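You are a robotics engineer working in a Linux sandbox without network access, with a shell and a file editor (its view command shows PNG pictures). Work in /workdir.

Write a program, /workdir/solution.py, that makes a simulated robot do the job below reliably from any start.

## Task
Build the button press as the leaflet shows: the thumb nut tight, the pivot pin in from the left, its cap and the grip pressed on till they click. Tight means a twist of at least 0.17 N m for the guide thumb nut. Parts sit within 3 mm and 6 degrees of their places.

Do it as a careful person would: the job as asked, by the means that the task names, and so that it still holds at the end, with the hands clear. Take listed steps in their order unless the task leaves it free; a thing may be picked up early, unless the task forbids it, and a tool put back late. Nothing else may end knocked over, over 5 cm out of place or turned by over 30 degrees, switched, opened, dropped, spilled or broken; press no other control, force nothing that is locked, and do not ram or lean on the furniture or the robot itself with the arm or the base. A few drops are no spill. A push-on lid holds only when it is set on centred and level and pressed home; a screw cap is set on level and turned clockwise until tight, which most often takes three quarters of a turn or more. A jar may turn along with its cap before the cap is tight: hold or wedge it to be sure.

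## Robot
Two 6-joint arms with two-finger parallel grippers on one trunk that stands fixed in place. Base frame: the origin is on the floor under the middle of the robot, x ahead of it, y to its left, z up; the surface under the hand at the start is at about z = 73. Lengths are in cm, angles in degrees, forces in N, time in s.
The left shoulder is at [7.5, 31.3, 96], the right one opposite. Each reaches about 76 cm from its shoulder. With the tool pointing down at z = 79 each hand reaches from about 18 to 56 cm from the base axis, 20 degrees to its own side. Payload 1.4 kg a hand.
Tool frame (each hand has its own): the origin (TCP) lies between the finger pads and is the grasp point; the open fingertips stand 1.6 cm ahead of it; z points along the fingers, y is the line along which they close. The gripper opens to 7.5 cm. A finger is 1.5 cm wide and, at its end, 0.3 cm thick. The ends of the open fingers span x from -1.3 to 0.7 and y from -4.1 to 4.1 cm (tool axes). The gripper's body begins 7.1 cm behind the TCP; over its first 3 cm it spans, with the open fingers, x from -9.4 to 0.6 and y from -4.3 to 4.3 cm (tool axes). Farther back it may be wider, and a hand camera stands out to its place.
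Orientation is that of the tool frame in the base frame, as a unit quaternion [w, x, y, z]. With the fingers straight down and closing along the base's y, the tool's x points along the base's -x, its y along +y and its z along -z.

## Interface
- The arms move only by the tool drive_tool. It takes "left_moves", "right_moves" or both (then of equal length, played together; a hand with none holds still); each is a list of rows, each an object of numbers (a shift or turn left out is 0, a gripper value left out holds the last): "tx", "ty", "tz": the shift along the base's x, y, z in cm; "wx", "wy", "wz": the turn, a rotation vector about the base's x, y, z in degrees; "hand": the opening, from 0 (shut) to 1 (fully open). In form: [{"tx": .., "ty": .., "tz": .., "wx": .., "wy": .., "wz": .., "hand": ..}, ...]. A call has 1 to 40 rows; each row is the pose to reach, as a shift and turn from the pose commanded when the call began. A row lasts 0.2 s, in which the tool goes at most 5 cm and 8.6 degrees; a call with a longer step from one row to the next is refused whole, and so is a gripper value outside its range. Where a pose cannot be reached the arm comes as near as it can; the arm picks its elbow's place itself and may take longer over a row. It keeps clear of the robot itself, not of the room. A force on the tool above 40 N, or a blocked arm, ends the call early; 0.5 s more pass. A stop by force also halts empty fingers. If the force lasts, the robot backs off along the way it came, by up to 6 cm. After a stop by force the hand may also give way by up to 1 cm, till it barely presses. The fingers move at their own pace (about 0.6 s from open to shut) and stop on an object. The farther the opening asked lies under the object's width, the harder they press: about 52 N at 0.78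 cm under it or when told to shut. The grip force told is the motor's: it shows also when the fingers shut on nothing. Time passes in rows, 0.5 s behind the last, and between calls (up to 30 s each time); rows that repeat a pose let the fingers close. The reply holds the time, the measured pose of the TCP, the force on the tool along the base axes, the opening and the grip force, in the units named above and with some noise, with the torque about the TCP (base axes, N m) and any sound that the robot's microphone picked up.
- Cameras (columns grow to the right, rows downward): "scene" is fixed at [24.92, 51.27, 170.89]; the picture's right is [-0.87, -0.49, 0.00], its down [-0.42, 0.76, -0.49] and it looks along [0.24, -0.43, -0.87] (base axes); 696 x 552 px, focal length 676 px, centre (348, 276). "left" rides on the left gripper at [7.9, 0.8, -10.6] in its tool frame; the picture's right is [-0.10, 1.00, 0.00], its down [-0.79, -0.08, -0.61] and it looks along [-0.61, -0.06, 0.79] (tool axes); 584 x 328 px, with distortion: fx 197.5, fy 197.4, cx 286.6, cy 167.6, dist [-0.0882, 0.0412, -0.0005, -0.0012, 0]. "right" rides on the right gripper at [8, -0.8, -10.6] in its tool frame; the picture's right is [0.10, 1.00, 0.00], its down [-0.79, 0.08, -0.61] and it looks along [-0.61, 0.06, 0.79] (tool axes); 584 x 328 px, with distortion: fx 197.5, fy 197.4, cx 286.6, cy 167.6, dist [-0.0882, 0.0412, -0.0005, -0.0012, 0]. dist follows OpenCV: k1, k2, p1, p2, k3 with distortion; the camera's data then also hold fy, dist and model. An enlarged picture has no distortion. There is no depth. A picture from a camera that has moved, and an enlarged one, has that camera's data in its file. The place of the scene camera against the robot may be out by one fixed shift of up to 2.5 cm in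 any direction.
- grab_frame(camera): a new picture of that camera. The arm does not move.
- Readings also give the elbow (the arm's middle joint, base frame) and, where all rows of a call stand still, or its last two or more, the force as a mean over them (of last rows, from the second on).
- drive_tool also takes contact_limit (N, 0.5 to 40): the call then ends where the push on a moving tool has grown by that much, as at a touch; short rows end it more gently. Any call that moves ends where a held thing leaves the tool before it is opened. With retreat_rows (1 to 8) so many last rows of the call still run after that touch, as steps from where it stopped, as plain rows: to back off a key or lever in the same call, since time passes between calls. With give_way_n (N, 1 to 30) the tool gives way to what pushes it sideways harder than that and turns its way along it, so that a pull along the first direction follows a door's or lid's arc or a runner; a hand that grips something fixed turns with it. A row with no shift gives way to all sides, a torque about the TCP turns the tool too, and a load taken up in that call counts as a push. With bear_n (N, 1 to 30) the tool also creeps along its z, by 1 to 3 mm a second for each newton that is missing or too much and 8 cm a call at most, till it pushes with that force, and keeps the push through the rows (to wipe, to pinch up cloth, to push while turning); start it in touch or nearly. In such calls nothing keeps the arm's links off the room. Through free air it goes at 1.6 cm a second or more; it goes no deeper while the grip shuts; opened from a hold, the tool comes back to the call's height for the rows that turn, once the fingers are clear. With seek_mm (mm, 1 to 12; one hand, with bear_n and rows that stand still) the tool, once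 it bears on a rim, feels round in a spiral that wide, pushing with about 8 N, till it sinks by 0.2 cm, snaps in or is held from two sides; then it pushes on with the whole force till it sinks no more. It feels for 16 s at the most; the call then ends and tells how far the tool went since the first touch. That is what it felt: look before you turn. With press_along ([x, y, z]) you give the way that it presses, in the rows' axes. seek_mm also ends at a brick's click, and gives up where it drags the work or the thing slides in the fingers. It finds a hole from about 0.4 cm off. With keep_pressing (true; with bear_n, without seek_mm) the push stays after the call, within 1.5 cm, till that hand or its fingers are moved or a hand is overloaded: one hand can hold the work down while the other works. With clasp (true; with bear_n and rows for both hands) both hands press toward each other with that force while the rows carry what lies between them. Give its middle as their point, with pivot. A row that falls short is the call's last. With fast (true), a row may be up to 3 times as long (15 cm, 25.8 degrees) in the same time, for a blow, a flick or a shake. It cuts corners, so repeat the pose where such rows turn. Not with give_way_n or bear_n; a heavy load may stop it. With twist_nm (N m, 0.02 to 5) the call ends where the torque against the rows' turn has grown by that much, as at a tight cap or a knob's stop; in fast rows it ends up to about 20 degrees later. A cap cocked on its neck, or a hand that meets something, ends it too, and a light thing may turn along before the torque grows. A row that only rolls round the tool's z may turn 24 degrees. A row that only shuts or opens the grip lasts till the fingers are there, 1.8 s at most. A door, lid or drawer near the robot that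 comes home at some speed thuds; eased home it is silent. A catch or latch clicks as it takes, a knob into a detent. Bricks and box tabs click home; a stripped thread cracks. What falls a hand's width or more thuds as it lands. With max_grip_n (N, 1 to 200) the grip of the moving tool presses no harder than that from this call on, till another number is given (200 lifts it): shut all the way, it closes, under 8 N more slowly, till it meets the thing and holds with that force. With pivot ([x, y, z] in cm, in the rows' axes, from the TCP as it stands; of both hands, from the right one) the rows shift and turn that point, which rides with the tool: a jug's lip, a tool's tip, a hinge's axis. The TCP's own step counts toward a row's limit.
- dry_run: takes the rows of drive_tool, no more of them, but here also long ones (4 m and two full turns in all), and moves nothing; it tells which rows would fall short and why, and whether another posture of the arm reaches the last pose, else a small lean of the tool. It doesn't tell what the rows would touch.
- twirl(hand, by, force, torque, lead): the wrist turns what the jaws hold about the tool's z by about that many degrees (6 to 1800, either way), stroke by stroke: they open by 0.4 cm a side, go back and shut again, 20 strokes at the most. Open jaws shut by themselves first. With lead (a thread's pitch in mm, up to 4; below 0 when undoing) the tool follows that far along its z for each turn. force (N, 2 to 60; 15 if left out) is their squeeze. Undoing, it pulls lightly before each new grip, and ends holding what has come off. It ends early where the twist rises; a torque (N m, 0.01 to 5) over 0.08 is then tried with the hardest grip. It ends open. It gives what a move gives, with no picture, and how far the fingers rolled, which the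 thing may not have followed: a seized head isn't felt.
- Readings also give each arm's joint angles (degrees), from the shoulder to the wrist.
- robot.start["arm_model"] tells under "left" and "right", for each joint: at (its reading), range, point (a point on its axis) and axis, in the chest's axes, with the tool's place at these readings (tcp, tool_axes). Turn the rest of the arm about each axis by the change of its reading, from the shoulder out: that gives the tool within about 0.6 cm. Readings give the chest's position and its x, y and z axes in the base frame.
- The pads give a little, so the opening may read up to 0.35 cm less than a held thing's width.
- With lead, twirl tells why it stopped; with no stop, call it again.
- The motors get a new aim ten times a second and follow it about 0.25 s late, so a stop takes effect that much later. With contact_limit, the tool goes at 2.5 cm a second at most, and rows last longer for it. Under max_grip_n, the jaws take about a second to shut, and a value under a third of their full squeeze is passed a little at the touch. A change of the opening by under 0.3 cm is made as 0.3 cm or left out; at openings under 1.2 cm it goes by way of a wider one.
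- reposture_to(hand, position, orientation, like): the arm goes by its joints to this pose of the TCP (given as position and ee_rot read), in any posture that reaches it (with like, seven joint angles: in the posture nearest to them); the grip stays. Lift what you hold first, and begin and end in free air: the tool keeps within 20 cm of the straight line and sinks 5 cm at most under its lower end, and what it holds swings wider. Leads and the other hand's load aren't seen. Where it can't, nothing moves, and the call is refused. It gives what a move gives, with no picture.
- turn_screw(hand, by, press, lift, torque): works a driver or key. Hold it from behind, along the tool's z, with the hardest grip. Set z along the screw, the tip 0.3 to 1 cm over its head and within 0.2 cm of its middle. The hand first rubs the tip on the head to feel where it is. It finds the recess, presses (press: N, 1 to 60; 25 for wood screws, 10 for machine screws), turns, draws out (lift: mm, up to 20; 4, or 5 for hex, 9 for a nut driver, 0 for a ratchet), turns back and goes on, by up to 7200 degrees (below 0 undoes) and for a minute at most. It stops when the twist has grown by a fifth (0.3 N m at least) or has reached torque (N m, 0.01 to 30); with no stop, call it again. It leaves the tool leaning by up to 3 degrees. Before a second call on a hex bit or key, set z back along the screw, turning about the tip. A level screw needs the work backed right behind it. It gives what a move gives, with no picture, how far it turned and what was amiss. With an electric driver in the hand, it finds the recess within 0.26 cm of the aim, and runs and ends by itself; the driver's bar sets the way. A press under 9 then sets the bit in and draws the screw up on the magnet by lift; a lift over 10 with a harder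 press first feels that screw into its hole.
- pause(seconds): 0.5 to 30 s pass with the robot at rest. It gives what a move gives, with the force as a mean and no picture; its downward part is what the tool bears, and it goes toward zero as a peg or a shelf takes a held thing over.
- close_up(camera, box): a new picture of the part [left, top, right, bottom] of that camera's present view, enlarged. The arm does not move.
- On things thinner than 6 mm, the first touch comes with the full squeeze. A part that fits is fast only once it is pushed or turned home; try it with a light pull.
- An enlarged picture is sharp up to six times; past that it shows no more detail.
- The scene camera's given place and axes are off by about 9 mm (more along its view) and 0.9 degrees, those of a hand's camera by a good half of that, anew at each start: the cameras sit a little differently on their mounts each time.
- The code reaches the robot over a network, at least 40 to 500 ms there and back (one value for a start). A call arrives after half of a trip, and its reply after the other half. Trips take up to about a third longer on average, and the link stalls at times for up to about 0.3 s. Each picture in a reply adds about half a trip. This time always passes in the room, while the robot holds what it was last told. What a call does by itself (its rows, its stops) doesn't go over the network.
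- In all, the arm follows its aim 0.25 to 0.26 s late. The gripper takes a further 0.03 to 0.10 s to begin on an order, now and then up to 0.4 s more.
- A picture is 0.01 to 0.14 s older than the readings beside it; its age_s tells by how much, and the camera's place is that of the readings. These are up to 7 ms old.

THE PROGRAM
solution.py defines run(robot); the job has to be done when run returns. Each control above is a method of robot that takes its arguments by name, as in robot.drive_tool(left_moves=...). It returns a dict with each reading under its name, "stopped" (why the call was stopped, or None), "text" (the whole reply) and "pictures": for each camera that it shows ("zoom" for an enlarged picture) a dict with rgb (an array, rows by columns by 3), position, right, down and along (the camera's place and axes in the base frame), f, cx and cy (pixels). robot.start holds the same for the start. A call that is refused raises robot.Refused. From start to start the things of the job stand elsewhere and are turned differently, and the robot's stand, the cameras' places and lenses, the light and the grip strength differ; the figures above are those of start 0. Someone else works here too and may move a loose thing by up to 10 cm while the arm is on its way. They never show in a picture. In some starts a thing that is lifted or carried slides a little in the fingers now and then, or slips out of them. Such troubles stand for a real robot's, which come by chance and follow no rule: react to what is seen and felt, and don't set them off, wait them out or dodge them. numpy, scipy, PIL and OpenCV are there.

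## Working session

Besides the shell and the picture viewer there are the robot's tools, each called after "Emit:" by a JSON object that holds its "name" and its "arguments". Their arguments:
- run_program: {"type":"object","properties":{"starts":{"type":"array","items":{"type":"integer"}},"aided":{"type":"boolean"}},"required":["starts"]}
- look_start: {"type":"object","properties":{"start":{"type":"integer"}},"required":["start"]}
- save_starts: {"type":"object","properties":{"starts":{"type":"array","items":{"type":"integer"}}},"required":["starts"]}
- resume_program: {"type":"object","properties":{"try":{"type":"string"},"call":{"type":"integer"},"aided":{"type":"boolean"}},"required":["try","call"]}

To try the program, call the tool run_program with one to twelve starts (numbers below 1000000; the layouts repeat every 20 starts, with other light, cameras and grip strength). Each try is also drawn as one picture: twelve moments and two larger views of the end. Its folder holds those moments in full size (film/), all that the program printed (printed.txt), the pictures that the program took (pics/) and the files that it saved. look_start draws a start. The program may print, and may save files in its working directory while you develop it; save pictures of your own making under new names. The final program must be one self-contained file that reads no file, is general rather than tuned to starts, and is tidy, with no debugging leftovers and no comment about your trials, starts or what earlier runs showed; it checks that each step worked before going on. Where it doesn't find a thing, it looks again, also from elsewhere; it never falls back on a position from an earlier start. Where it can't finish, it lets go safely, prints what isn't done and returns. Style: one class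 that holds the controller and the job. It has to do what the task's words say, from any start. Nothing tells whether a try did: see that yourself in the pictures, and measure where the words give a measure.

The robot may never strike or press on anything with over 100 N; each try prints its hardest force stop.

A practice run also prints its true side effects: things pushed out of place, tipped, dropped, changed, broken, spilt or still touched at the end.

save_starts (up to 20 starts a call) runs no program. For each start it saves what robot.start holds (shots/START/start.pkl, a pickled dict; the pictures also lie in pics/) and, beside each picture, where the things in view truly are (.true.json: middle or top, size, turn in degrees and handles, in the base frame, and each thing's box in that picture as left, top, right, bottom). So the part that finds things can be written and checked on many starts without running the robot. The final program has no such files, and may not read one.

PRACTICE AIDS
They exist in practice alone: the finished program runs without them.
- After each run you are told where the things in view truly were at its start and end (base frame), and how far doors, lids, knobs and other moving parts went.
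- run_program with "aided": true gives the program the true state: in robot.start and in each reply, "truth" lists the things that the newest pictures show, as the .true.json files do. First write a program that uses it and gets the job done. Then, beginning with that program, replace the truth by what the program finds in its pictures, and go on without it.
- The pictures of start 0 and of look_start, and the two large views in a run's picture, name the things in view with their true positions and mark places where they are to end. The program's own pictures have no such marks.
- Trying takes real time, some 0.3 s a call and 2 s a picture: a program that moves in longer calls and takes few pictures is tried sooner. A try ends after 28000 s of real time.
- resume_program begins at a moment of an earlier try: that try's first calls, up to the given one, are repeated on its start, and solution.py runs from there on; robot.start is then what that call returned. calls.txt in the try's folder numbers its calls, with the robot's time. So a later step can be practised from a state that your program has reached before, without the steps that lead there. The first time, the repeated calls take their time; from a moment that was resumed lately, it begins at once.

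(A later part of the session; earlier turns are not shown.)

```bash
cd /workdir; sed -n 331,580p src/f_parts.py
```

```text
            self.travel(hand, q, 0)
            view = self.look(hand, apply(T, middle_of(name)), 2.5 + size_of(name) / 2)
            seen = self.see_loose(name, T, view, 1.5) if self.shows(view, name) else T
        if seen is None:
            return self.doubt(name)
        for tool in shift(apply(seen, PARTS[name].hold) - apply(T, PARTS[name].hold)) @ tools:
            if not self.slide(hand, tool, .5, free=False, contact_limit=15):
                break
        self.slide(hand, shift(0, 0, 3) @ self.tool(hand), .8)
        self.forget(name)

    def fetch(self, name):
        """Gets a part into a hand that can seat it; returns the hand and the seat, turned to suit the grasp."""
        if name in self.seated:
            return self.retake(name)
        detour = DETOUR
        for _ in range(8):
            if name not in self.loose:
                self.survey()
            if PARTS[name].spins and self.loose[name][2, 2] < .9:
                self.tumble(name)
                continue
            _, hand, grasp, skew, place = self.plan(name, detour)
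            if not self.take(hand, name, grasp, skew):
                self.failed[hand].append(self.tool(hand))
                self.survey()
                continue
            seat = self.fitting(hand, self.frame() @ PARTS[name].seat, True) if place is None else None
            if seat is not None:
                return hand, inverse(self.frame()) @ seat
            self.set_down(hand, place)
            detour *= 2
        raise Trouble(f'the {name} could not be taken')

    def retake(self, name):
        """Draws a part that is amiss at its seat out again; returns the hand and the seat."""
        part, plans = PARTS[name], []
        for hand in SEATED_BY.get(name, SIDE):
            cost, grasps = self.options(hand, name, self.place_of(name), GRASPS[name], True)
            cost += self.liking(name)
            plans.append((cost.min(), hand, self.seated[name] @ grasps[cost.argmin()]))
        cost, hand, grasp = min(plans, key=lambda plan: plan[0])
        if not np.isfinite(cost):
            raise Trouble(f'there is no way to take the {name} again')
        self.go_over(hand, grasp, part.width + 1.4, 2.5)
        self.close_on(hand, grasp, part.width, SQUEEZE.get(name, 200))
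        self.note_load(hand, name, self.frame() @ self.seated.pop(name))
        if not self.withdraw(hand):
            raise Trouble(f'the {name} does not come out')
        return hand, part.seat

    # ------------------------------------------------------------ bringing a part to its seat

    def over_seat(self, hand, seat, height):
        """The tool pose that has the held part that high over a seat (given in the frame's axes)."""
        return self.work() @ seat @ shift(0, 0, height) @ inverse(self.in_hand(hand))

    def off_seat(self, hand, seat):
        """The held part's shift and turn from a seat, in the seat's axes."""
        return between(self.work() @ seat, self.load(hand))

    def sight(self, hand, seat, height):
        """Looks at the frame, the held part and the part in focus with each hand's camera that has them in view.

        Tells whether all that should be seen was seen."""
        self.check_load(hand)
        point = apply(self.work() @ seat, (0, 0, height))
        radius = 7 + 5 * (self.held[hand][0] == 'lever') + max(distance(point, boxes_at(self.frame(), FRAME_BOXES)) - 2, 0)
        frames, parts, bases = [], [], []
        for camera in (hand, OTHER[hand]):
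            ray = apply(inverse(self.camera(camera)), point)
            if camera == hand or np.abs(ray[:2]).max() < .8 * ray[2] < 30:
                frames.append(self.look_at_frame(camera, point, radius))
                if frames[-1] or camera == hand:
                    parts.append(self.see_held(hand, camera))
                if frames[-1] and self.focus:
                    bases.append(self.see_focus(camera, point, 4.5))
        if not any(frames):
            raise Lost('the frame is not where it was')
        return all(any(seen) or False not in seen for seen in (parts, bases))

    def approach(self, hand, seat, height):
        """Carries the held part over its seat and has the other hand watch."""
        self.carry(hand, self.work() @ seat @ shift(0, 0, height + 1))
        self.watch_seat(hand, seat, height)

    def watch_seat(self, hand, seat, height, anew=False):
        rises = [.2, .6, 1.1, .8 + PARTS[self.held[hand][0]].hold[2] / 2] + [-1] * bool(self.focus)
        marks = apply(self.work() @ seat, np.outer(np.add(height, rises), Z))
        self.watch(hand, self.reach(hand, self.over_seat(hand, seat, 0))[0], marks[1], marks, anew)

    def align(self, hand, seat, height, within):
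        """Brings the held part over a seat by sight."""
        name, misses = self.held[hand][0], 0
        for look in range(5):
            before = self.off_seat(hand, seat)
            if not self.sight(hand, seat, height):
                misses += 1
                if misses > 2 or self.gripping(OTHER[hand]):
                    raise Trouble(f'the {name} or its place is not seen')
                self.watch_seat(hand, seat, height, True)
                continue
            off, T = self.off_seat(hand, seat), self.over_seat(hand, seat, height)
            if self.reach(hand, T)[1] < -1:
                raise Trouble(f'the {hand} hand cannot reach the place of the {name}')
            far = np.linalg.norm(off[:3] - height * Z) > .5 or np.linalg.norm(off[3:]) > 3
            if far:
                self.slide(hand, T, .5)
            self.settle(hand, T, self.in_hand(hand)[:3, 3], (self.work() @ seat)[:3, 2], within)
            if np.linalg.norm(off[:3] - before[:3]) < .25 and (look or not far):
                return

    def stroke(self, hand, seat, keys):
        """Traces keys from a seat with the held part, which may touch something; returns how far off the seat it ends."""
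        self.trace(hand, self.work() @ seat, self.in_hand(hand), keys)
        self.check_load(hand)
        self.unsettle_load(hand, .04, .7)
        self.unsettle_focus(.5)
        return self.off_seat(hand, seat)

    def leanings(self, hand, seat, height):
        """Directions across the seat in which there is room to lean the held part, the surest first."""
        name = self.held[hand][0]
        ahead = heading(inverse(self.in_hand(hand))[:3, 2])
        ways = turn(2, ahead + np.array([90, -90, 180, 135, -135, 0]))[..., 0]
        leans = np.c_[0 * ways + height * Z, np.cross(Z, ways) * ENTRY[name][1]]
        q, spare = self.reach(hand, nudge(self.work() @ seat, leans) @ inverse(self.in_hand(hand)))
        share = np.minimum(self.room(hand, q, self.gap[hand], self.obstacles(hand))[0], spare / 4)
        return ways[np.argsort(-np.minimum(share, .3), kind='stable')[:max(2, (share > 0).sum())]]

    def lean_in(self, hand, seat, mouth, way):
        """Leaning, the held part dips into its seat's mouth, is pushed against the wall and comes upright."""
        back, lean = ENTRY[self.held[hand][0]]
        self.stroke(hand, seat, [np.r_[rows, (mouth + height) * Z - way * back * behind, np.cross(Z, way) * lean * share, way * push - press * Z]
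                                 for rows, behind, height, share, push, press in [
                                     (3, 1, .5, 1, 0, 0), (4, 1, 0, 1, 0, 3), (1, 1, 0, 1, 0, 4), (4, 0, -.1, 1, 1.8, 4),
                                     (1, 0, -.1, 1, 1.8, 4), (6, 0, -.1, -.2, 1, 4), (2, 0, -.2, 0, 0, 3)]])

    def rub_in(self, hand, seat, mouth, reach):
        """The held part is rubbed over its seat's mouth in all directions, and drops in as it passes."""
        ways = turn(2, self.random.uniform(0, 360) + 160 * np.arange(9))[:, :2, 0]
        keys = [np.r_[rows, out * way, mouth - .1, 0, 0, 0, .4 * way, -2] for way in ways for rows, out in ((1, 0), (3, reach))]
        middle = 2, 0, 0, mouth - .1, 0, 0, 0, 0, 0, -2
        self.stroke(hand, seat, [middle, *keys[1:], middle])

    def rock(self, hand, seat, newtons=4., twist=0.):
        """Wobbles the held part about its leading end while it is pushed along its seat's axis."""
        height = self.off_seat(hand, seat)[2] - .1
        keys = [np.r_[1, 0, 0, height, 2.5 * np.cos(a), 2.5 * np.sin(a), twist * np.sin(a / 2), 0, 0, -newtons]
                for a in np.arange(12) * np.pi / 3]
        return self.stroke(hand, seat, keys + [np.r_[2, 0, 0, height, 0, 0, 0, 0, 0, -newtons]])

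    def enter(self, hand, seat, mouth, tries=9):
        """Feels the held part into its seat's mouth: upright at first, and leaning if that fails."""
        name = self.held[hand][0]
        deep = mouth - ENTERED.get(name, .4)
        for attempt in range(tries):
            self.align(hand, seat, mouth + .3, .06)
            if attempt % 3 == 2:
                ways = self.leanings(hand, seat, mouth)
                self.lean_in(hand, seat, mouth, ways[attempt // 3 % len(ways)])
            else:
                self.rub_in(hand, seat, mouth, .3 + .12 * (attempt % 3))
            off = self.off_seat(hand, seat)
            for least in (-.2, .1, .2):
                if deep < off[2] < mouth - least and np.hypot(*off[:2]) < .6:
                    off = self.rock(hand, seat, twist=3 * (name == 'guide'))
            if off[2] <= deep and np.hypot(*off[:2]) < .45:
                return
            self.slide(hand, self.over_seat(hand, seat @ shift(off[:3] * [1, 1, 0]), mouth + .7), .4, free=False)
            if attempt % 3 == 2 and not self.gripping(OTHER[hand]):
                self.watch_seat(hand, seat, mouth, True)
        raise Trouble(f'the {name} does not go in')

    def lower(self, hand, seat, height, tries=3, newtons=3., twist=0.):
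        """Pushes the held part along its seat's axis by stages, rocking it where it sticks; tells whether it got to the height."""
        off, stuck = self.off_seat(hand, seat), 0
        while off[2] > height + .15 and stuck < tries:
            before, goal = off[2], max(height, off[2] - .9)
            off = self.stroke(hand, seat, [np.r_[rows, off[:2] * .5, goal, 0, 0, 0, 0, 0, -newtons] for rows in (3, 1)])
            if off[2] > max(goal + .15, before - .3):
                stuck += 1
                off = self.rock(hand, seat, newtons + stuck, twist) if stuck < tries else off
        return off[2] < height + .3

    # ------------------------------------------------------------ pressing a part home with both hands

    def strength(self, hand, q, way):
        """The force with which a hand can push that way before its aim leads it too far."""
        lead = give(hand, q, PINCH, 30 * way)
        return 30 * MOST_LEAD / np.abs(lead).max() if self.spare_angle(hand, q + lead) > -1 else 0.

    def grasp_worth(self, hand, grasps, gap, without, way=None, enough=20):
        """For tool poses in the frame's axes: how well the hand gets there and pushes that way; 0 where it can't."""
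        q, spare = self.reach(hand, np.array([self.frame() @ grasps @ shift(0, 0, -back) for back in (0, 2.5)]))
        able, worth = np.flatnonzero((spare.min(0) > 3) & (np.abs(q[0, :, 4]) < 72)), np.zeros(len(grasps))
        for i, room in zip(able, self.room(hand, q[:, able], gap, self.obstacles(hand, without))[0].min(0) if len(able) else ()):
            if room > -.1:
                force = enough if way is None else min(self.strength(hand, q[0, i], way), enough)
                worth[i] = force + 6 * min(room, 1) + min(spare[:, i].min(), 12) / 4 + self.random.random()
        return worth * .9 ** self.dislike(hand, self.frame() @ grasps)

    @staticmethod
    def best_of(worths, grasps):
        hand = max(worths, key=lambda hand: worths[hand].max())
        if worths[hand].max() < 12:
            raise Trouble('no hand can take hold of the press')
        return hand, grasps[worths[hand].argmax()]

    def go_over(self, hand, grasp, gap, back, alone=True):
        """Brings a hand to back cm short of a tool pose in the frame's axes, and looks at the frame from there."""
        q = self.reach(hand, self.frame() @ grasp @ shift(0, 0, -back))[0]
        if alone:
            self.clear_of(hand, q)
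        self.travel(hand, q, gap)
        if not self.look_at_frame(hand, apply(self.frame() @ grasp, PINCH), 10, .5):
            self.check_frame()

    def close_on(self, hand, grasp, width, squeeze=200):
        self.slide(hand, self.frame() @ grasp, .7)
        self.settle(hand, self.frame() @ grasp, PINCH, within=.1)
        self.set_gap(hand, 0, max_grip_n=squeeze)
        if abs(self.gap[hand] - width) > .5:
            raise Trouble(f'the {hand} hand did not get hold')

    def brace(self, hand, name, way, enough):
        """Closes a hand on a seated part, in a posture from which it can push that way."""
        part = PARTS[name]
        grasps = part.seat @ GRASPS[name].reshape(-1, 4, 4)
        grasp = self.best_of({hand: self.grasp_worth(hand, grasps, part.width + 1.2, [name], way, enough)}, grasps)[1]
        self.go_over(hand, grasp, part.width + 1.4, 2.5, False)
        self.close_on(hand, grasp, part.width)

    def press(self, hand, way, helper, counter, share, levels):
        """One hand pushes ever harder, and the other with a share of that the counter way, till it snaps."""
        starts = {arm: self.tool(arm) for arm in SIDE}
        most = self.strength(helper, self.joints(helper), counter)
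        for level in levels:
            forces = level * np.array([.2, .45, .7, .9, 1, 1, 1, .75, .5, .25, 0, 0])
            holds = np.clip(share(np.maximum(forces, np.roll(forces, -1) * (forces > 0))), 0, most)
            self.drive({hand: self.pushing(hand, starts[hand], PINCH, np.outer(forces, way)),
                        helper: self.pushing(helper, starts[helper], PINCH, np.outer(holds, counter))})
            if self.snapped() or max(np.linalg.norm((self.tool(arm) - starts[arm])[:3, 3]) for arm in SIDE) > 2.5:
                break

    def snapped(self):
        return 'snap' in self.heard or 'click' in self.heard
```

```bash
cd /workdir; cat src/e_find.py
```

```text
    # ------------------------------------------------------------ finding things

    def overviews(self, near=None):
        """Whole views of the table: the scene camera's first, then the hands' of what has been seen the least."""
        area = WORK_AREA + Z
        unseen = np.ones(len(area)) if near is None else np.exp(-nearest(area, near) / 12)
        view = self.look('scene')
        for _ in range(8):
            yield view
            solids = self.cover(view['name'], [*self.loose, *([] if view['name'] == 'scene' else ['arms'])])['solids']
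            unseen = unseen * np.where(self.open_to(view, area, solids), .03, 1)
            solids, choices = self.cover('scene', [*self.loose, *self.seated, 'arms'])['solids'], []
            for point in self.random.choice(area, 14, p=unseen / unseen.sum()):
                hand = 'left' if point[1] > self.random.normal() * 12 else 'right'
                for q in self.viewpoints(hand, point, (28, 42), 300, ['arm'])[:6]:
                    guess = dict(self.lens_of(hand), camera=forward(hand, q) @ self.mount(hand))
                    choices.append((unseen @ self.open_to(guess, area, solids), hand, q))
            if choices:
                _, hand, q = max(choices, key=lambda choice: choice[0])
                self.clear_of(hand, q)
                self.travel(hand, q, FULL_GAP)
                view = self.look(hand)

    def lens_of(self, name):
        lens = self.lens[name]
        return dict(name=name, f=lens['f'], centre=np.array([lens['cx'], lens['cy']]), size=np.array(lens['rgb'].shape[1::-1]))

    @staticmethod
    def open_to(view, points, solids):
        """Which points a view shows well."""
        eye = view['camera'][:3, 3]
        good = in_view(view, points, 25) & (np.linalg.norm(points - eye, axis=1) < view['f'] / 4.2)
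        if view['name'] in SIDE:
            good &= project(view, points)[:, 1] < .62 * view['size'][1]
        good[good] = ~hidden(points[good], eye, solids, 1.5)
        return good

    def patches(self, view, tint, height):
        """The middles of the largest patches of a tint that a view shows, taken to be that high over the table."""
        mask = cv2.morphologyEx(np.uint8(tints(view['rgb'], view['white'])[tint]), cv2.MORPH_OPEN, np.ones((5, 5)))
        _, _, stats, middles = cv2.connectedComponentsWithStats(mask)
        points = on_level(view, middles[1 + np.argsort(-stats[1:, 4])], self.level() + height)
        return points[on_table(points)]

    def spot_frame(self, view):
        """The frame's pose as a view shows it and a closer view of it, or None. Its size there tells how far off it is."""
        view, trust = self.covered(view, 'frame', *self.seated), trust_of(3, 3, 3, .7, .7, 6)
        for centre in self.patches(view, 'green', 9)[:2]:
            centres = on_level(view, project(view, centre), centre[2] + np.array([[-6], [-3], [0], [3], [6]]))
            poses = pose(turn(2, np.arange(0, 360, 8)), centres[:, None] - 9 * Z) @ shift(-1.5, -5.5, 0)
            match = search(FRAME_SHAPE, poses.reshape(-1, 4, 4), view, 6, trust, (0, 4, 8), tries=12)
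            near = self.covered(self.look(view['name'], apply(match.pose, (1, 4, 10)), 18), 'frame', *self.seated)
            ray = match.pose[:3, 3] - near['camera'][:3, 3]
            match = search(FRAME_SHAPE, shift(np.outer([0, -.02, .02], ray)) @ match.pose, near, 1, trust, (0, 4, 8), cell=3)
            shown, whole = ((edges[:, 2] > ARM[2][0]).sum() for edges in (
                outline(FRAME_SHAPE, match.pose, near), outline(FRAME_SHAPE, match.pose, dict(near, cover=NOTHING), -999)))
            if match.score > LIKELY and shown > .5 * whole:  # the base alone does not tell which way it faces
                return match.pose, near

    def find_frame(self):
        for view in self.overviews():
            T, near = self.spot_frame(view) or (None, None)
            if T is None:
                continue
            if self.frame_anchor is None:
                self.frame_anchor = pose(turn(2, heading(T[:3, 0])), [*T[:2, 3], TABLE])
            else:
                self.unsettle_frame(2, 5, T)
            if self.see_frame(near, 2., T):
                return
        raise Trouble('the frame is nowhere to be seen')

    def fixtures_in(self, view):
        """The large things beyond the work that a view shows, such as the leaflet's stand, as tall boxes."""
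        xs, ys = np.arange(58., 96), np.arange(-84., 84)
        grid = np.stack([*np.meshgrid(xs, ys), np.full((len(ys), len(xs)), self.level())], -1)
        busy = cv2.remap(clutter(view, .5 * scale_of(view)), np.float32(project(view, grid)), None, cv2.INTER_LINEAR) > BUSY
        busy &= ~hidden(grid.reshape(-1, 3), view['camera'][:3, 3], self.cover(view['name'])['solids'], 2.).reshape(busy.shape)
        busy = cv2.morphologyEx(np.uint8(busy), cv2.MORPH_CLOSE, np.ones((3, 3)))
        _, labels, stats, _ = cv2.connectedComponentsWithStats(cv2.morphologyEx(busy, cv2.MORPH_OPEN, np.ones((4, 4))))
        strips = ((stats[:, 4] > 140)[labels] & (labels > 0)).reshape(-1, 6, len(xs)).any(1)
        fronts = grey_opening(np.where(strips.any(1), xs[strips.argmax(1)], 120), 3)
        return [box_of((x - 1, 130), (y - 1.5, y + 6.5), (TABLE, TABLE + 27)) for x, y in zip(fronts, ys[::6]) if x < 120]

    def see_surroundings(self):
        """Finds the table's front edge and the large things on it."""
        view, edge = self.covered(self.look('scene')), join(wire([(0, -60, 0), (0, 45, 0)], 1.))
        lines = [fit(edge, shift(x, 0, self.level()), view, trust_of(1, .01, .01, .01, .01, 1), (3, 2, 1)) for x in range(18, 33)]
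        self.front = max([18] + [line.pose[0, 3] for line in lines if line.score > .4])
        self.fixtures = self.fixtures_in(view)

    def hints(self, view, near):
        """Points at which a view shows something small that is not known yet: the plainest first, or the nearest to some points."""
        view, scale = self.covered(view, *([] if near is None else ['frame'])), scale_of(view)
        busy = clutter(view, .7 * scale)
        peaks = np.argwhere((busy == cv2.dilate(busy, np.ones((int(2.5 * scale) | 1,) * 2))) & (busy > BUSY))
        points = on_level(view, peaks[:, ::-1], self.level() + 1)
        depth = -distance(points, self.fixtures_in(view))
        rank = -busy[tuple(peaks.T)] if near is None else nearest(points, near) / 100
        order = np.argsort((depth > 0) + rank)
        sharp = np.linalg.norm(points - view['camera'][:3, 3], axis=1) < view['f'] / 3.6
        points = points[order][(on_table(points, 0 if near is None else 6) & (depth < 7) & sharp & (points[:, 0] > self.front))[order]]
        return points[~hidden(points, view['camera'][:3, 3], view['cover']['solids'], .5)]

    def ground(self, view, point):
        """The height of what a thing rests on where a view shows the point."""
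        for x, y, (_, top) in (ARM, PLATE, WOOD):
            local = apply(inverse(self.frame()), on_level(view, project(view, point), self.level() + top + 1))
            if x[0] < local[0] < x[1] and y[0] < local[1] < y[1]:
                return self.level() + top
        return self.level()

    def match_at(self, name, view, point, rests):
        """The worth and the pose of the best match of a part that rests in one of these ways where a view shows the point."""
        part, middle, fits = PARTS[name], middle_of(name), []
        for rest in rests:
            centre = on_level(view, project(view, point), apply(rest, middle)[2])
            yaws = [0] if is_round(name, rest) else np.arange(0, 180 if name == 'block' else 360, 12 - size_of(name) // 3)
            poses = shift(centre * [1, 1, 0]) @ pose(turn(2, yaws)) @ rest
            trust = level_trust(rest, 1, .01 if len(yaws) == 1 else 8)
            match = search(part.shape, poses, view, .5 * size_of(name) + 1, trust, middle, True, 3, 3 if len(yaws) == 1 else 6)
            matches = [match] + [search(part.shape, [swung(match.pose, core_of(name).mean(0), half + a) for a in (0, -4, 4)], view,
                                        1.5, trust, middle, True) for half in (0, 180) if len(yaws) > 1 and match.score > .3]
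            fits += [(self.worth(name, match, view) * self.credit(name, match, view), levelled(rest, match.pose)) for match in matches]
        return max(fits, key=lambda found: found[0])

    def credit(self, name, match, view):
        """How far a new match is believed: less if much of it is hidden, if it stands in a pattern or borrows the frame's edges."""
        part, T = PARTS[name], match.pose
        if match.score < .3:
            return 0.
        whole = len(outline(part.shape, T, dict(view, cover=NOTHING), -999))
        if name in IN_BLOCK and T[2, 2] > .9:
            return min(1, 2 * match.count / whole)
        crowd = crowding(view, apply(T, corners_of(part.boxes)), self.level())
        borrowed = shared_edges(view, part.shape, T, FRAME_SHAPE, self.frame())
        return min(1, 1.25 * match.count / whole) * min(1, 1.15 - 2.5 * crowd) * min(1, 1.1 - borrowed)

    def worth(self, name, match, view):
        """A match's score: less if its colour is wrong or it sticks in the frame, more for the coil, which never fits closely."""
        core = apply(match.pose, core_of(name))
        tint = max(tint_share(view, core, TINT.get(name, 'grey')), .5 * tint_share(view, core, 'grey') * (name == 'cap'))
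        inside = distance(apply(match.pose, [box.pose[:3, 3] for box in PARTS[name].boxes] + [(0, -15, 1)] * (name == 'lever')),
                          boxes_at(self.frame(), FRAME_BOXES)).min() < 0
        return match.score * min(1, tint / .6, match.count / 40, 1 - .5 * inside) * (1.25 if name == 'spring' else 1)

    def identify(self, camera, points, rests, on_frame=False):
        """Looks closely at points and takes note of the things there; rests tells how each that is sought may rest."""
        eye, found = self.camera(camera)[:3, 3], []
        for point in points:
            sure = {name: T for name, (worth, T) in self.sort_out(found).items() if worth > SURE}
            if len(sure) == len(rests):
                break
            if any(hidden(point[None], eye, moved(T, PARTS[name].shape)['solids'], .6)[0] for name, T in sure.items()):
                continue
            near = self.covered(self.look(camera, point, 12 if {'lever', 'block'} & set(rests) - set(sure) else 8))
            column, row = project(near, point).astype(int)
            reach = int(3.5 * near['f'] / np.linalg.norm(point - eye))
            shown = tints(near['rgb'][max(row - reach, 0):row + reach, max(column - reach, 0):column + reach], near['white'])
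            ground = shift(0, 0, self.ground(near, point) if on_frame else self.level())
            found += [(*self.match_at(name, near, point, ground @ rests[name]), name) for name in rests
                      if shown[TINT.get(name, 'grey')].sum() > .02 * reach ** 2]
        for name, (worth, self.loose[name]) in self.sort_out(found).items():
            if name != 'block' and (on_frame or camera in SIDE or worth < .55):
                self.unsure.append(name)
                self.faint.add(name)

    def sort_out(self, found):
        """Of matches (worth, pose, name), the best likely one of each thing such that no two overlap."""
        chosen, taken = {}, [box for name, T in self.loose.items() if name != 'block' for box in boxes_at(T, PARTS[name].boxes)]
        for worth, T, name in sorted(found, key=lambda entry: -entry[0] * size_of(entry[2]) ** .15):
            refuted = any(other == name and np.linalg.norm(point - T[:3, 3]) < 1.5 for other, point in self.refuted)
            if worth > LIKELY and name not in chosen and not refuted and T[0, 3] > self.front and distance(apply(T, core_of(name)), taken).min() > .1:
                chosen[name] = worth, T
                taken += boxes_at(T, PARTS[name].boxes)
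        return chosen

    def missing(self):
        known = [*self.loose, *self.seated, *(name for name, _ in self.held.values())]
        return [name for name in PARTS if name not in known]

    def whereabouts(self, any_way):
        """Where the missing things were last seen, if they may lie in any way."""
        return [self.last_seen.get(name, WORK_AREA.mean(0)) for name in self.missing()] if any_way else None

    def seek(self, view, near=None):
        """Takes note of the missing things that a view shows: as they are laid out, or lying in any way near some points."""
        camera, eye = view['name'], view['camera'][:3, 3]
        if 'block' in self.missing():
            points = self.patches(view, 'yellow', 2)
            points = points[~hidden(points, eye, self.cover(camera)['solids'], .5)]
            self.identify(camera, points[:5], dict(block=RESTS['block'][:1]))
        standing = {name: [shift(0, 0, rise)] for name, rise in IN_BLOCK.items() if name in self.missing()}
        if standing and 'block' in self.loose:
            holes = apply(self.loose['block'], BLOCK_HOLES)
            self.identify(camera, holes[in_view(view, holes)], standing)
        rests = {name: RESTS[name][:1 if near is None else None] for name in self.missing()
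                 if name != 'block' and (near is not None or name not in IN_BLOCK)}
        if rests:
            self.identify(camera, self.hints(view, near)[:20 + 3 * len(rests)], rests, near is not None)

    def shows(self, view, name):
        """Whether a loose thing's place is open to a view."""
        points = apply(self.loose[name], core_of(name))
        points = points[points[:, 2] >= np.median(points[:, 2])]
        solids = self.cover(view['name'], [name, 'block', *IN_BLOCK])['solids']
        return (in_view(view, points, 10) & ~hidden(points, view['camera'][:3, 3], solids, .8)).mean() > .8

    def glance(self, view):
        """Checks the loose things that a view shows, and forgets those that are gone."""
        for name in [name for name in self.loose if self.shows(view, name)]:
            T = self.loose[name]
            seen = self.see_loose(name, T, self.look(view['name'], apply(T, middle_of(name)), 3 + .6 * size_of(name)), 1.5)
            if seen is not None:
                self.loose[name] = levelled(T, seen)
            elif name not in self.faint:
                self.forget(name)

    def forget(self, name):
        """Takes note that a thing is not where it was."""
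        self.last_seen[name] = apply(self.place_of(name), middle_of(name))
        self.held = {hand: load for hand, load in self.held.items() if load[0] != name}
        self.fast.discard(name)
        self.focus_on(None)
        for places in (self.loose, self.seated):
            places.pop(name, None)

    def refute(self, name):
        """Takes note that what looked like a part is something else."""
        self.refuted.append((name, self.loose.pop(name)[:3, 3]))

    def doubt(self, name):
        """Has a loose part looked for anew; not at the same place, if it was never plainly seen there."""
        (self.refute if name in self.faint else self.forget)(name)

    def check_frame(self):
        """Makes sure of the frame's place, and finds it anew if it has been moved."""
        if not self.see_frame(self.look('scene', apply(self.frame(), (1, 4, 10)), 18), 2.):
            self.find_frame()

    def survey(self):
        """Makes sure of the places of the frame and of all loose things."""
        self.park_both()
        self.check_frame()
        self.glance(self.look('scene'))
        for name in set(self.missing()) & set(self.last_seen) & self.tried:
            if np.linalg.norm(self.last_seen[name] - apply(self.frame() @ PARTS[name].seat, middle_of(name))) < 5:
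                self.seated[name] = PARTS[name].seat
                with suppress(Lost):
                    self.see_seated(name)
                self.park_both()
        for any_way in (False, True)[set(self.missing()) <= set(self.last_seen):]:
            for view in self.overviews(self.whereabouts(any_way)) if self.missing() else ():
                self.seek(view, self.whereabouts(any_way))
                if view['name'] == 'scene' and not any_way and set(self.missing()) & set(ALIKE):
                    self.unsure += [name for name in ALIKE if name in self.loose and name not in self.unsure]
                while self.unsure:
                    self.inspect_loose(self.unsure.pop(), any_way)
                if not self.missing():
                    break
        self.refuted = []
        if self.missing():
            raise Trouble(f'the {self.missing()[0]} is nowhere to be seen')

    def view_from_near(self, point, marks, without=()):
        """Puts a hand where its camera sees a point, and most marks, obliquely from near; returns the hand."""
        solids, choices = self.cover('scene', [*without, 'arms'])['solids'], []
        for distances, hand in product(((17, 32), (30, 48)), SIDE):
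            for q in self.viewpoints(hand, point, distances, 700, ['arm'])[:50] if len(choices) < 20 or distances[0] < 20 else ():
                eye = (forward(hand, q) @ self.mount(hand))[:3, 3]
                cost = 4 * hidden(marks, eye, solids, .4).mean() + abs(angle(eye - point, Z) - 50) / 50 + np.linalg.norm(eye - point) / 20
                choices.append((cost + np.abs(q - self.joints(hand)).max() / 200 + self.random.random() / 5, hand, q))
        if not choices:
            raise Trouble('there is no room to look from near')
        _, hand, q = min(choices, key=lambda choice: choice[0])
        self.clear_of(hand, q)
        self.travel(hand, q, FULL_GAP)
        return hand

    def inspect_loose(self, name, any_way):
        """Makes sure from near that a part is there, that it is not a missing one of like size, and which way up it lies."""
        T = self.loose[name]
        point = apply(T, middle_of(name))
        try:
            hand = self.view_from_near(point, apply(T, core_of(name))[::3], [name])
        except Trouble:
            return self.refute(name)
        view = self.covered(self.look(hand, point, 3.5 + .6 * size_of(name)), name)
        ground = shift(0, 0, self.ground(view, point))
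        rests = {other: list(ground @ RESTS[other][:None if any_way else 1]) for other in ALIKE
                 if other in self.missing() and name in ALIKE}
        as_found = [shift(point * [-1, -1, 0]) @ T] * (not any_way or name in IN_BLOCK)
        rests[name] = as_found + list(ground @ RESTS[name]) * any_way
        worth, seen, best = max(((*self.match_at(other, view, point, rests[other]), other) for other in rests), key=lambda found: found[0])
        if worth < LIKELY or best != name:
            self.refute(name)
        if worth > LIKELY:
            self.loose[best] = seen
```

```bash
cd /workdir; grep -n "def tints" -A32 src/b_vision.py; cat dev/views.py; cat dev/show.py; grep -n "TROUBLE\|forget\|see_loose\|take" runs/055_start168/log.txt | head -50
```

```text
284:def tints(rgb, white):
285-    """Which pixels are green, yellow, red, black or grey, if white is the table's colour."""
286-    r, g, b = np.moveaxis((np.float32(rgb) + 4) / (white + 4), -1, 0)
287-    masks = dict(green=(g > 1.22 * r) & (g > 1.04 * b), yellow=(r > 1.25 * b) & (g > 1.12 * b) & (r > .95 * g),
288-                 red=(r > 1.3 * g) & (g < 1.15 * b))
289-    plain = ~(masks['green'] | masks['yellow'] | masks['red'])
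290-    return dict(masks, black=~masks['green'] & (r + g + b < 2.1) & (r - b < .15), grey=plain)
291-
292-
293-def tint_share(view, points, tint):
294-    """The share of the points at which the view shows that tint."""
295-    points = points[in_view(view, points)]
296-    points = points[~hidden(points, view['camera'][:3, 3], view['cover']['solids'])]
297-    columns, rows = project(view, points).round().astype(int).T
298-    return tints(view['rgb'][rows, columns], view['white'])[tint].sum() / max(len(points), 1)
299-
300-
301-def clutter(view, pixels):
302-    """Strength of the edges that run in more than one direction within that many pixels."""
303-    xx, xy, yy = np.moveaxis(view['tensor'], -1, 0)
304-    weight = strength(view, np.sqrt(xx + yy) / 1.5) ** 2 / (xx + yy + 1e-12)
305-    xx, xy, yy = (cv2.GaussianBlur(product * weight, (0, 0), pixels) for product in (xx, xy, yy))
306-    return (xx + yy) / 2 - np.hypot((xx - yy) / 2, xy)
307-
308-
309-
310-def crowding(view, points, level):
311-    """The share of sharp edges on the table that a view shows around some points, where nothing known lies."""
312-    cm = view['f'] / np.linalg.norm(points.mean(0) - view['camera'][:3, 3])
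313-    inside = cv2.fillConvexPoly(np.ones(view['size'][::-1], np.uint8), cv2.convexHull(np.int32(project(view, points))), 0)
314-    around = np.argwhere(np.abs(cv2.distanceTransform(inside, cv2.DIST_L2, 3) / cm - 1.7) < 1.2)
315-    around = around[::len(around) // 1500 + 1]
316-    around = around[~hidden(on_level(view, around[:, ::-1], level + .1), view['camera'][:3, 3], view['cover']['solids'], .5)]
from off import *
def shot(run,n,cache={}):
    d=sorted(glob.glob('/workdir/runs/'+run+'*'))[-1]
    if d not in cache: cache[d]=pickle.load(open(d+'/shots.pkl','rb'))
    s=cache[d][n];rgb=cv2.imread(f'{d}/v/{n:03d}.png')[...,::-1].copy()
    v=make_view(dict(rgb=rgb,f=s['f'],cx=s['centre'][0]+.5,cy=s['centre'][1]+.5),s['camera']);v['name']=s['name'];return v,s
def draw(v,shape,T,text=''):
    im=np.ascontiguousarray(v['rgb'][...,::-1]);im=np.uint8(255*(im/255.)**.75)
    for u in project(v,apply(T,outline(shape,T,v)[:,:3])): cv2.circle(im,tuple(np.round(u*16).astype(int)),12,(0,255,255),-1,cv2.LINE_AA,4)
    cv2.putText(im,text,(4,20),0,.6,(0,0,255),2);return im
#!/usr/bin/env python3
"""show.py rundir cols scale ids... -> /tmp/a.png with fitted outlines (id 'r12' = raw)"""
import sys,pickle,cv2,numpy as np,glob
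from mont import mont
d=sorted(glob.glob('/workdir/runs/'+sys.argv[1]+'*'))[-1];S=pickle.load(open(d+'/shots.pkl','rb'));ims=[];lab=[]
for a in sys.argv[4:]:
    n=int(a.lstrip('r'));s=S[n];im=cv2.imread(f"{d}/v/{s['n']:03d}.png");F=sorted(s['fits'].values(),key=lambda f:-f[0])[:3]
    if a[0]!='r':
        for (sc,uv,_),col in zip(F,[(0,255,255),(255,0,255),(255,255,0)]):
            for u in uv: cv2.circle(im,tuple(np.round(u*16).astype(int)),14,col,-1,cv2.LINE_AA,4)
    ims.append(cv2.resize(im,None,fx=584/im.shape[1],fy=584/im.shape[1],interpolation=cv2.INTER_AREA) if im.shape[1]!=584 else im);lab.append(f"{s['n']} {s['name']} {s['by']} "+' '.join(f'{f[0]:.2f}' for f in F))
cv2.imwrite('/tmp/a.png',mont(ims,int(sys.argv[2]),float(sys.argv[3]),lab))
14:[#30 t=81 real=119 cpu=18] take_bearings [] None
35:[#150 t=235 real=451 cpu=70] take right lever False gap 3.6 [ 24.  28. 117.  35.  -0. -84.]
48:[#182 t=273 real=510 cpu=79] take right guide True gap 4.35 [16. 68. 50. 64.  5. 88.]
63:[#206 t=310 real=551 cpu=84] take right nut True gap 2.38 [ 18.  38. 106.  17.   1.   2.]
78:[#230 t=345 real=586 cpu=89] take right lever True gap 1.6 [ 51.  41. 101.  39.   0.  69.]
138:[#306 t=474 real=710 cpu=108] forget ['die'] None
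139:[#306 t=474 real=710 cpu=108] take left die False gap 4.4 [-24.  50.  90.  36.  39. -97.]
150:[#320 t=496 real=733 cpu=112] forget ['die'] None
151:[#320 t=496 real=733 cpu=112] take left die False gap 4.4 [-25.  50.  90.  36.  40. -97.]
162:[#334 t=517 real=757 cpu=117] forget ['die'] None
163:[#334 t=517 real=757 cpu=117] take left die False gap 4.4 [-24.  50.  90.  35.  40. -97.]
174:[#348 t=539 real=784 cpu=122] forget ['die'] None
175:[#348 t=539 real=784 cpu=122] take left die False gap 4.4 [ -9.  53.  64.  62.  -0. -91.]
186:[#362 t=558 real=810 cpu=127] forget ['die'] None
187:[#362 t=558 real=810 cpu=127] take left die False gap 4.4 [-3. 52. 65. 53. -0.  3.]
198:[#376 t=574 real=830 cpu=131] forget ['die'] None
199:[#376 t=574 real=830 cpu=131] take left die False gap 4.4 [ -4.  53.  64.  56.  -7. -45.]
210:[#390 t=591 real=854 cpu=136] forget ['die'] None
211:[#390 t=591 real=854 cpu=136] take left die False gap 4.4 [-3. 53. 64. 57.  8. 53.]
222:[#404 t=608 real=875 cpu=140] forget ['die'] None
223:[#404 t=608 real=875 cpu=140] take left die False gap 4.4 [-16.  57.  62.  66.  39.  98.]
232:[#416 t=613 real=892 cpu=144] TROUBLE die the die could not be taken
233:[#416 t=613 real=892 cpu=144] recover [Trouble('the die could not be taken')] None
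246:[#427 t=631 real=911 cpu=149] forget ['die'] None
247:[#427 t=631 real=911 cpu=149] take left die False gap 4.4 [-16.  31. 121. -11.  33.  33.]
258:[#441 t=648 real=932 cpu=154] forget ['die'] None
259:[#441 t=648 real=932 cpu=154] take left die False gap 4.4 [ -0.  52.  65.  64.   5. 101.]
270:[#455 t=667 real=953 cpu=159] forget ['die'] None
271:[#455 t=667 real=953 cpu=159] take left die False gap 4.4 [ 10.  40.  97.  24. -42. -63.]
282:[#469 t=687 real=975 cpu=163] forget ['die'] None
283:[#469 t=687 real=975 cpu=163] take left die False gap 4.4 [-25.  50.  90.  35.  39. -97.]
294:[#483 t=707 real=996 cpu=168] forget ['die'] None
295:[#483 t=707 real=996 cpu=168] take left die False gap 4.4 [ -9.  53.  64.  63.  -0. -91.]
306:[#497 t=726 real=1016 cpu=172] forget ['die'] None
307:[#497 t=726 real=1016 cpu=172] take left die False gap 4.4 [-4. 52. 65. 53.  0.  4.]
318:[#511 t=743 real=1035 cpu=177] forget ['die'] None
319:[#511 t=743 real=1035 cpu=177] take left die False gap 4.4 [-3. 53. 65. 57.  8. 52.]
330:[#525 t=759 real=1054 cpu=182] forget ['die'] None
331:[#525 t=759 real=1054 cpu=182] take left die False gap 4.4 [-15.  31. 121. -12.  33.  33.]
340:[#537 t=764 real=1069 cpu=186] TROUBLE die the die could not be taken
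341:[#537 t=764 real=1069 cpu=186] recover [Trouble('the die could not be taken')] None
354:[#548 t=782 real=1082 cpu=190] forget ['die'] None
355:[#548 t=782 real=1082 cpu=190] take left die False gap 4.4 [ -6.  57.  56.  63.  -4. -44.]
366:[#562 t=798 real=1099 cpu=194] forget ['die'] None
367:[#562 t=798 real=1099 cpu=194] take left die False gap 4.4 [-16.  57.  62.  66.  39.  98.]
378:[#576 t=814 real=1121 cpu=197] forget ['die'] None
379:[#576 t=814 real=1121 cpu=197] take left die False gap 4.4 [ -1.  52.  65.  63.   5. 100.]
390:[#590 t=833 real=1144 cpu=201] forget ['die'] None
391:[#590 t=833 real=1144 cpu=201] take left die False gap 4.4 [-25.  51.  90.  35.  39. -97.]
402:[#604 t=853 real=1166 cpu=206] forget ['die'] None
```

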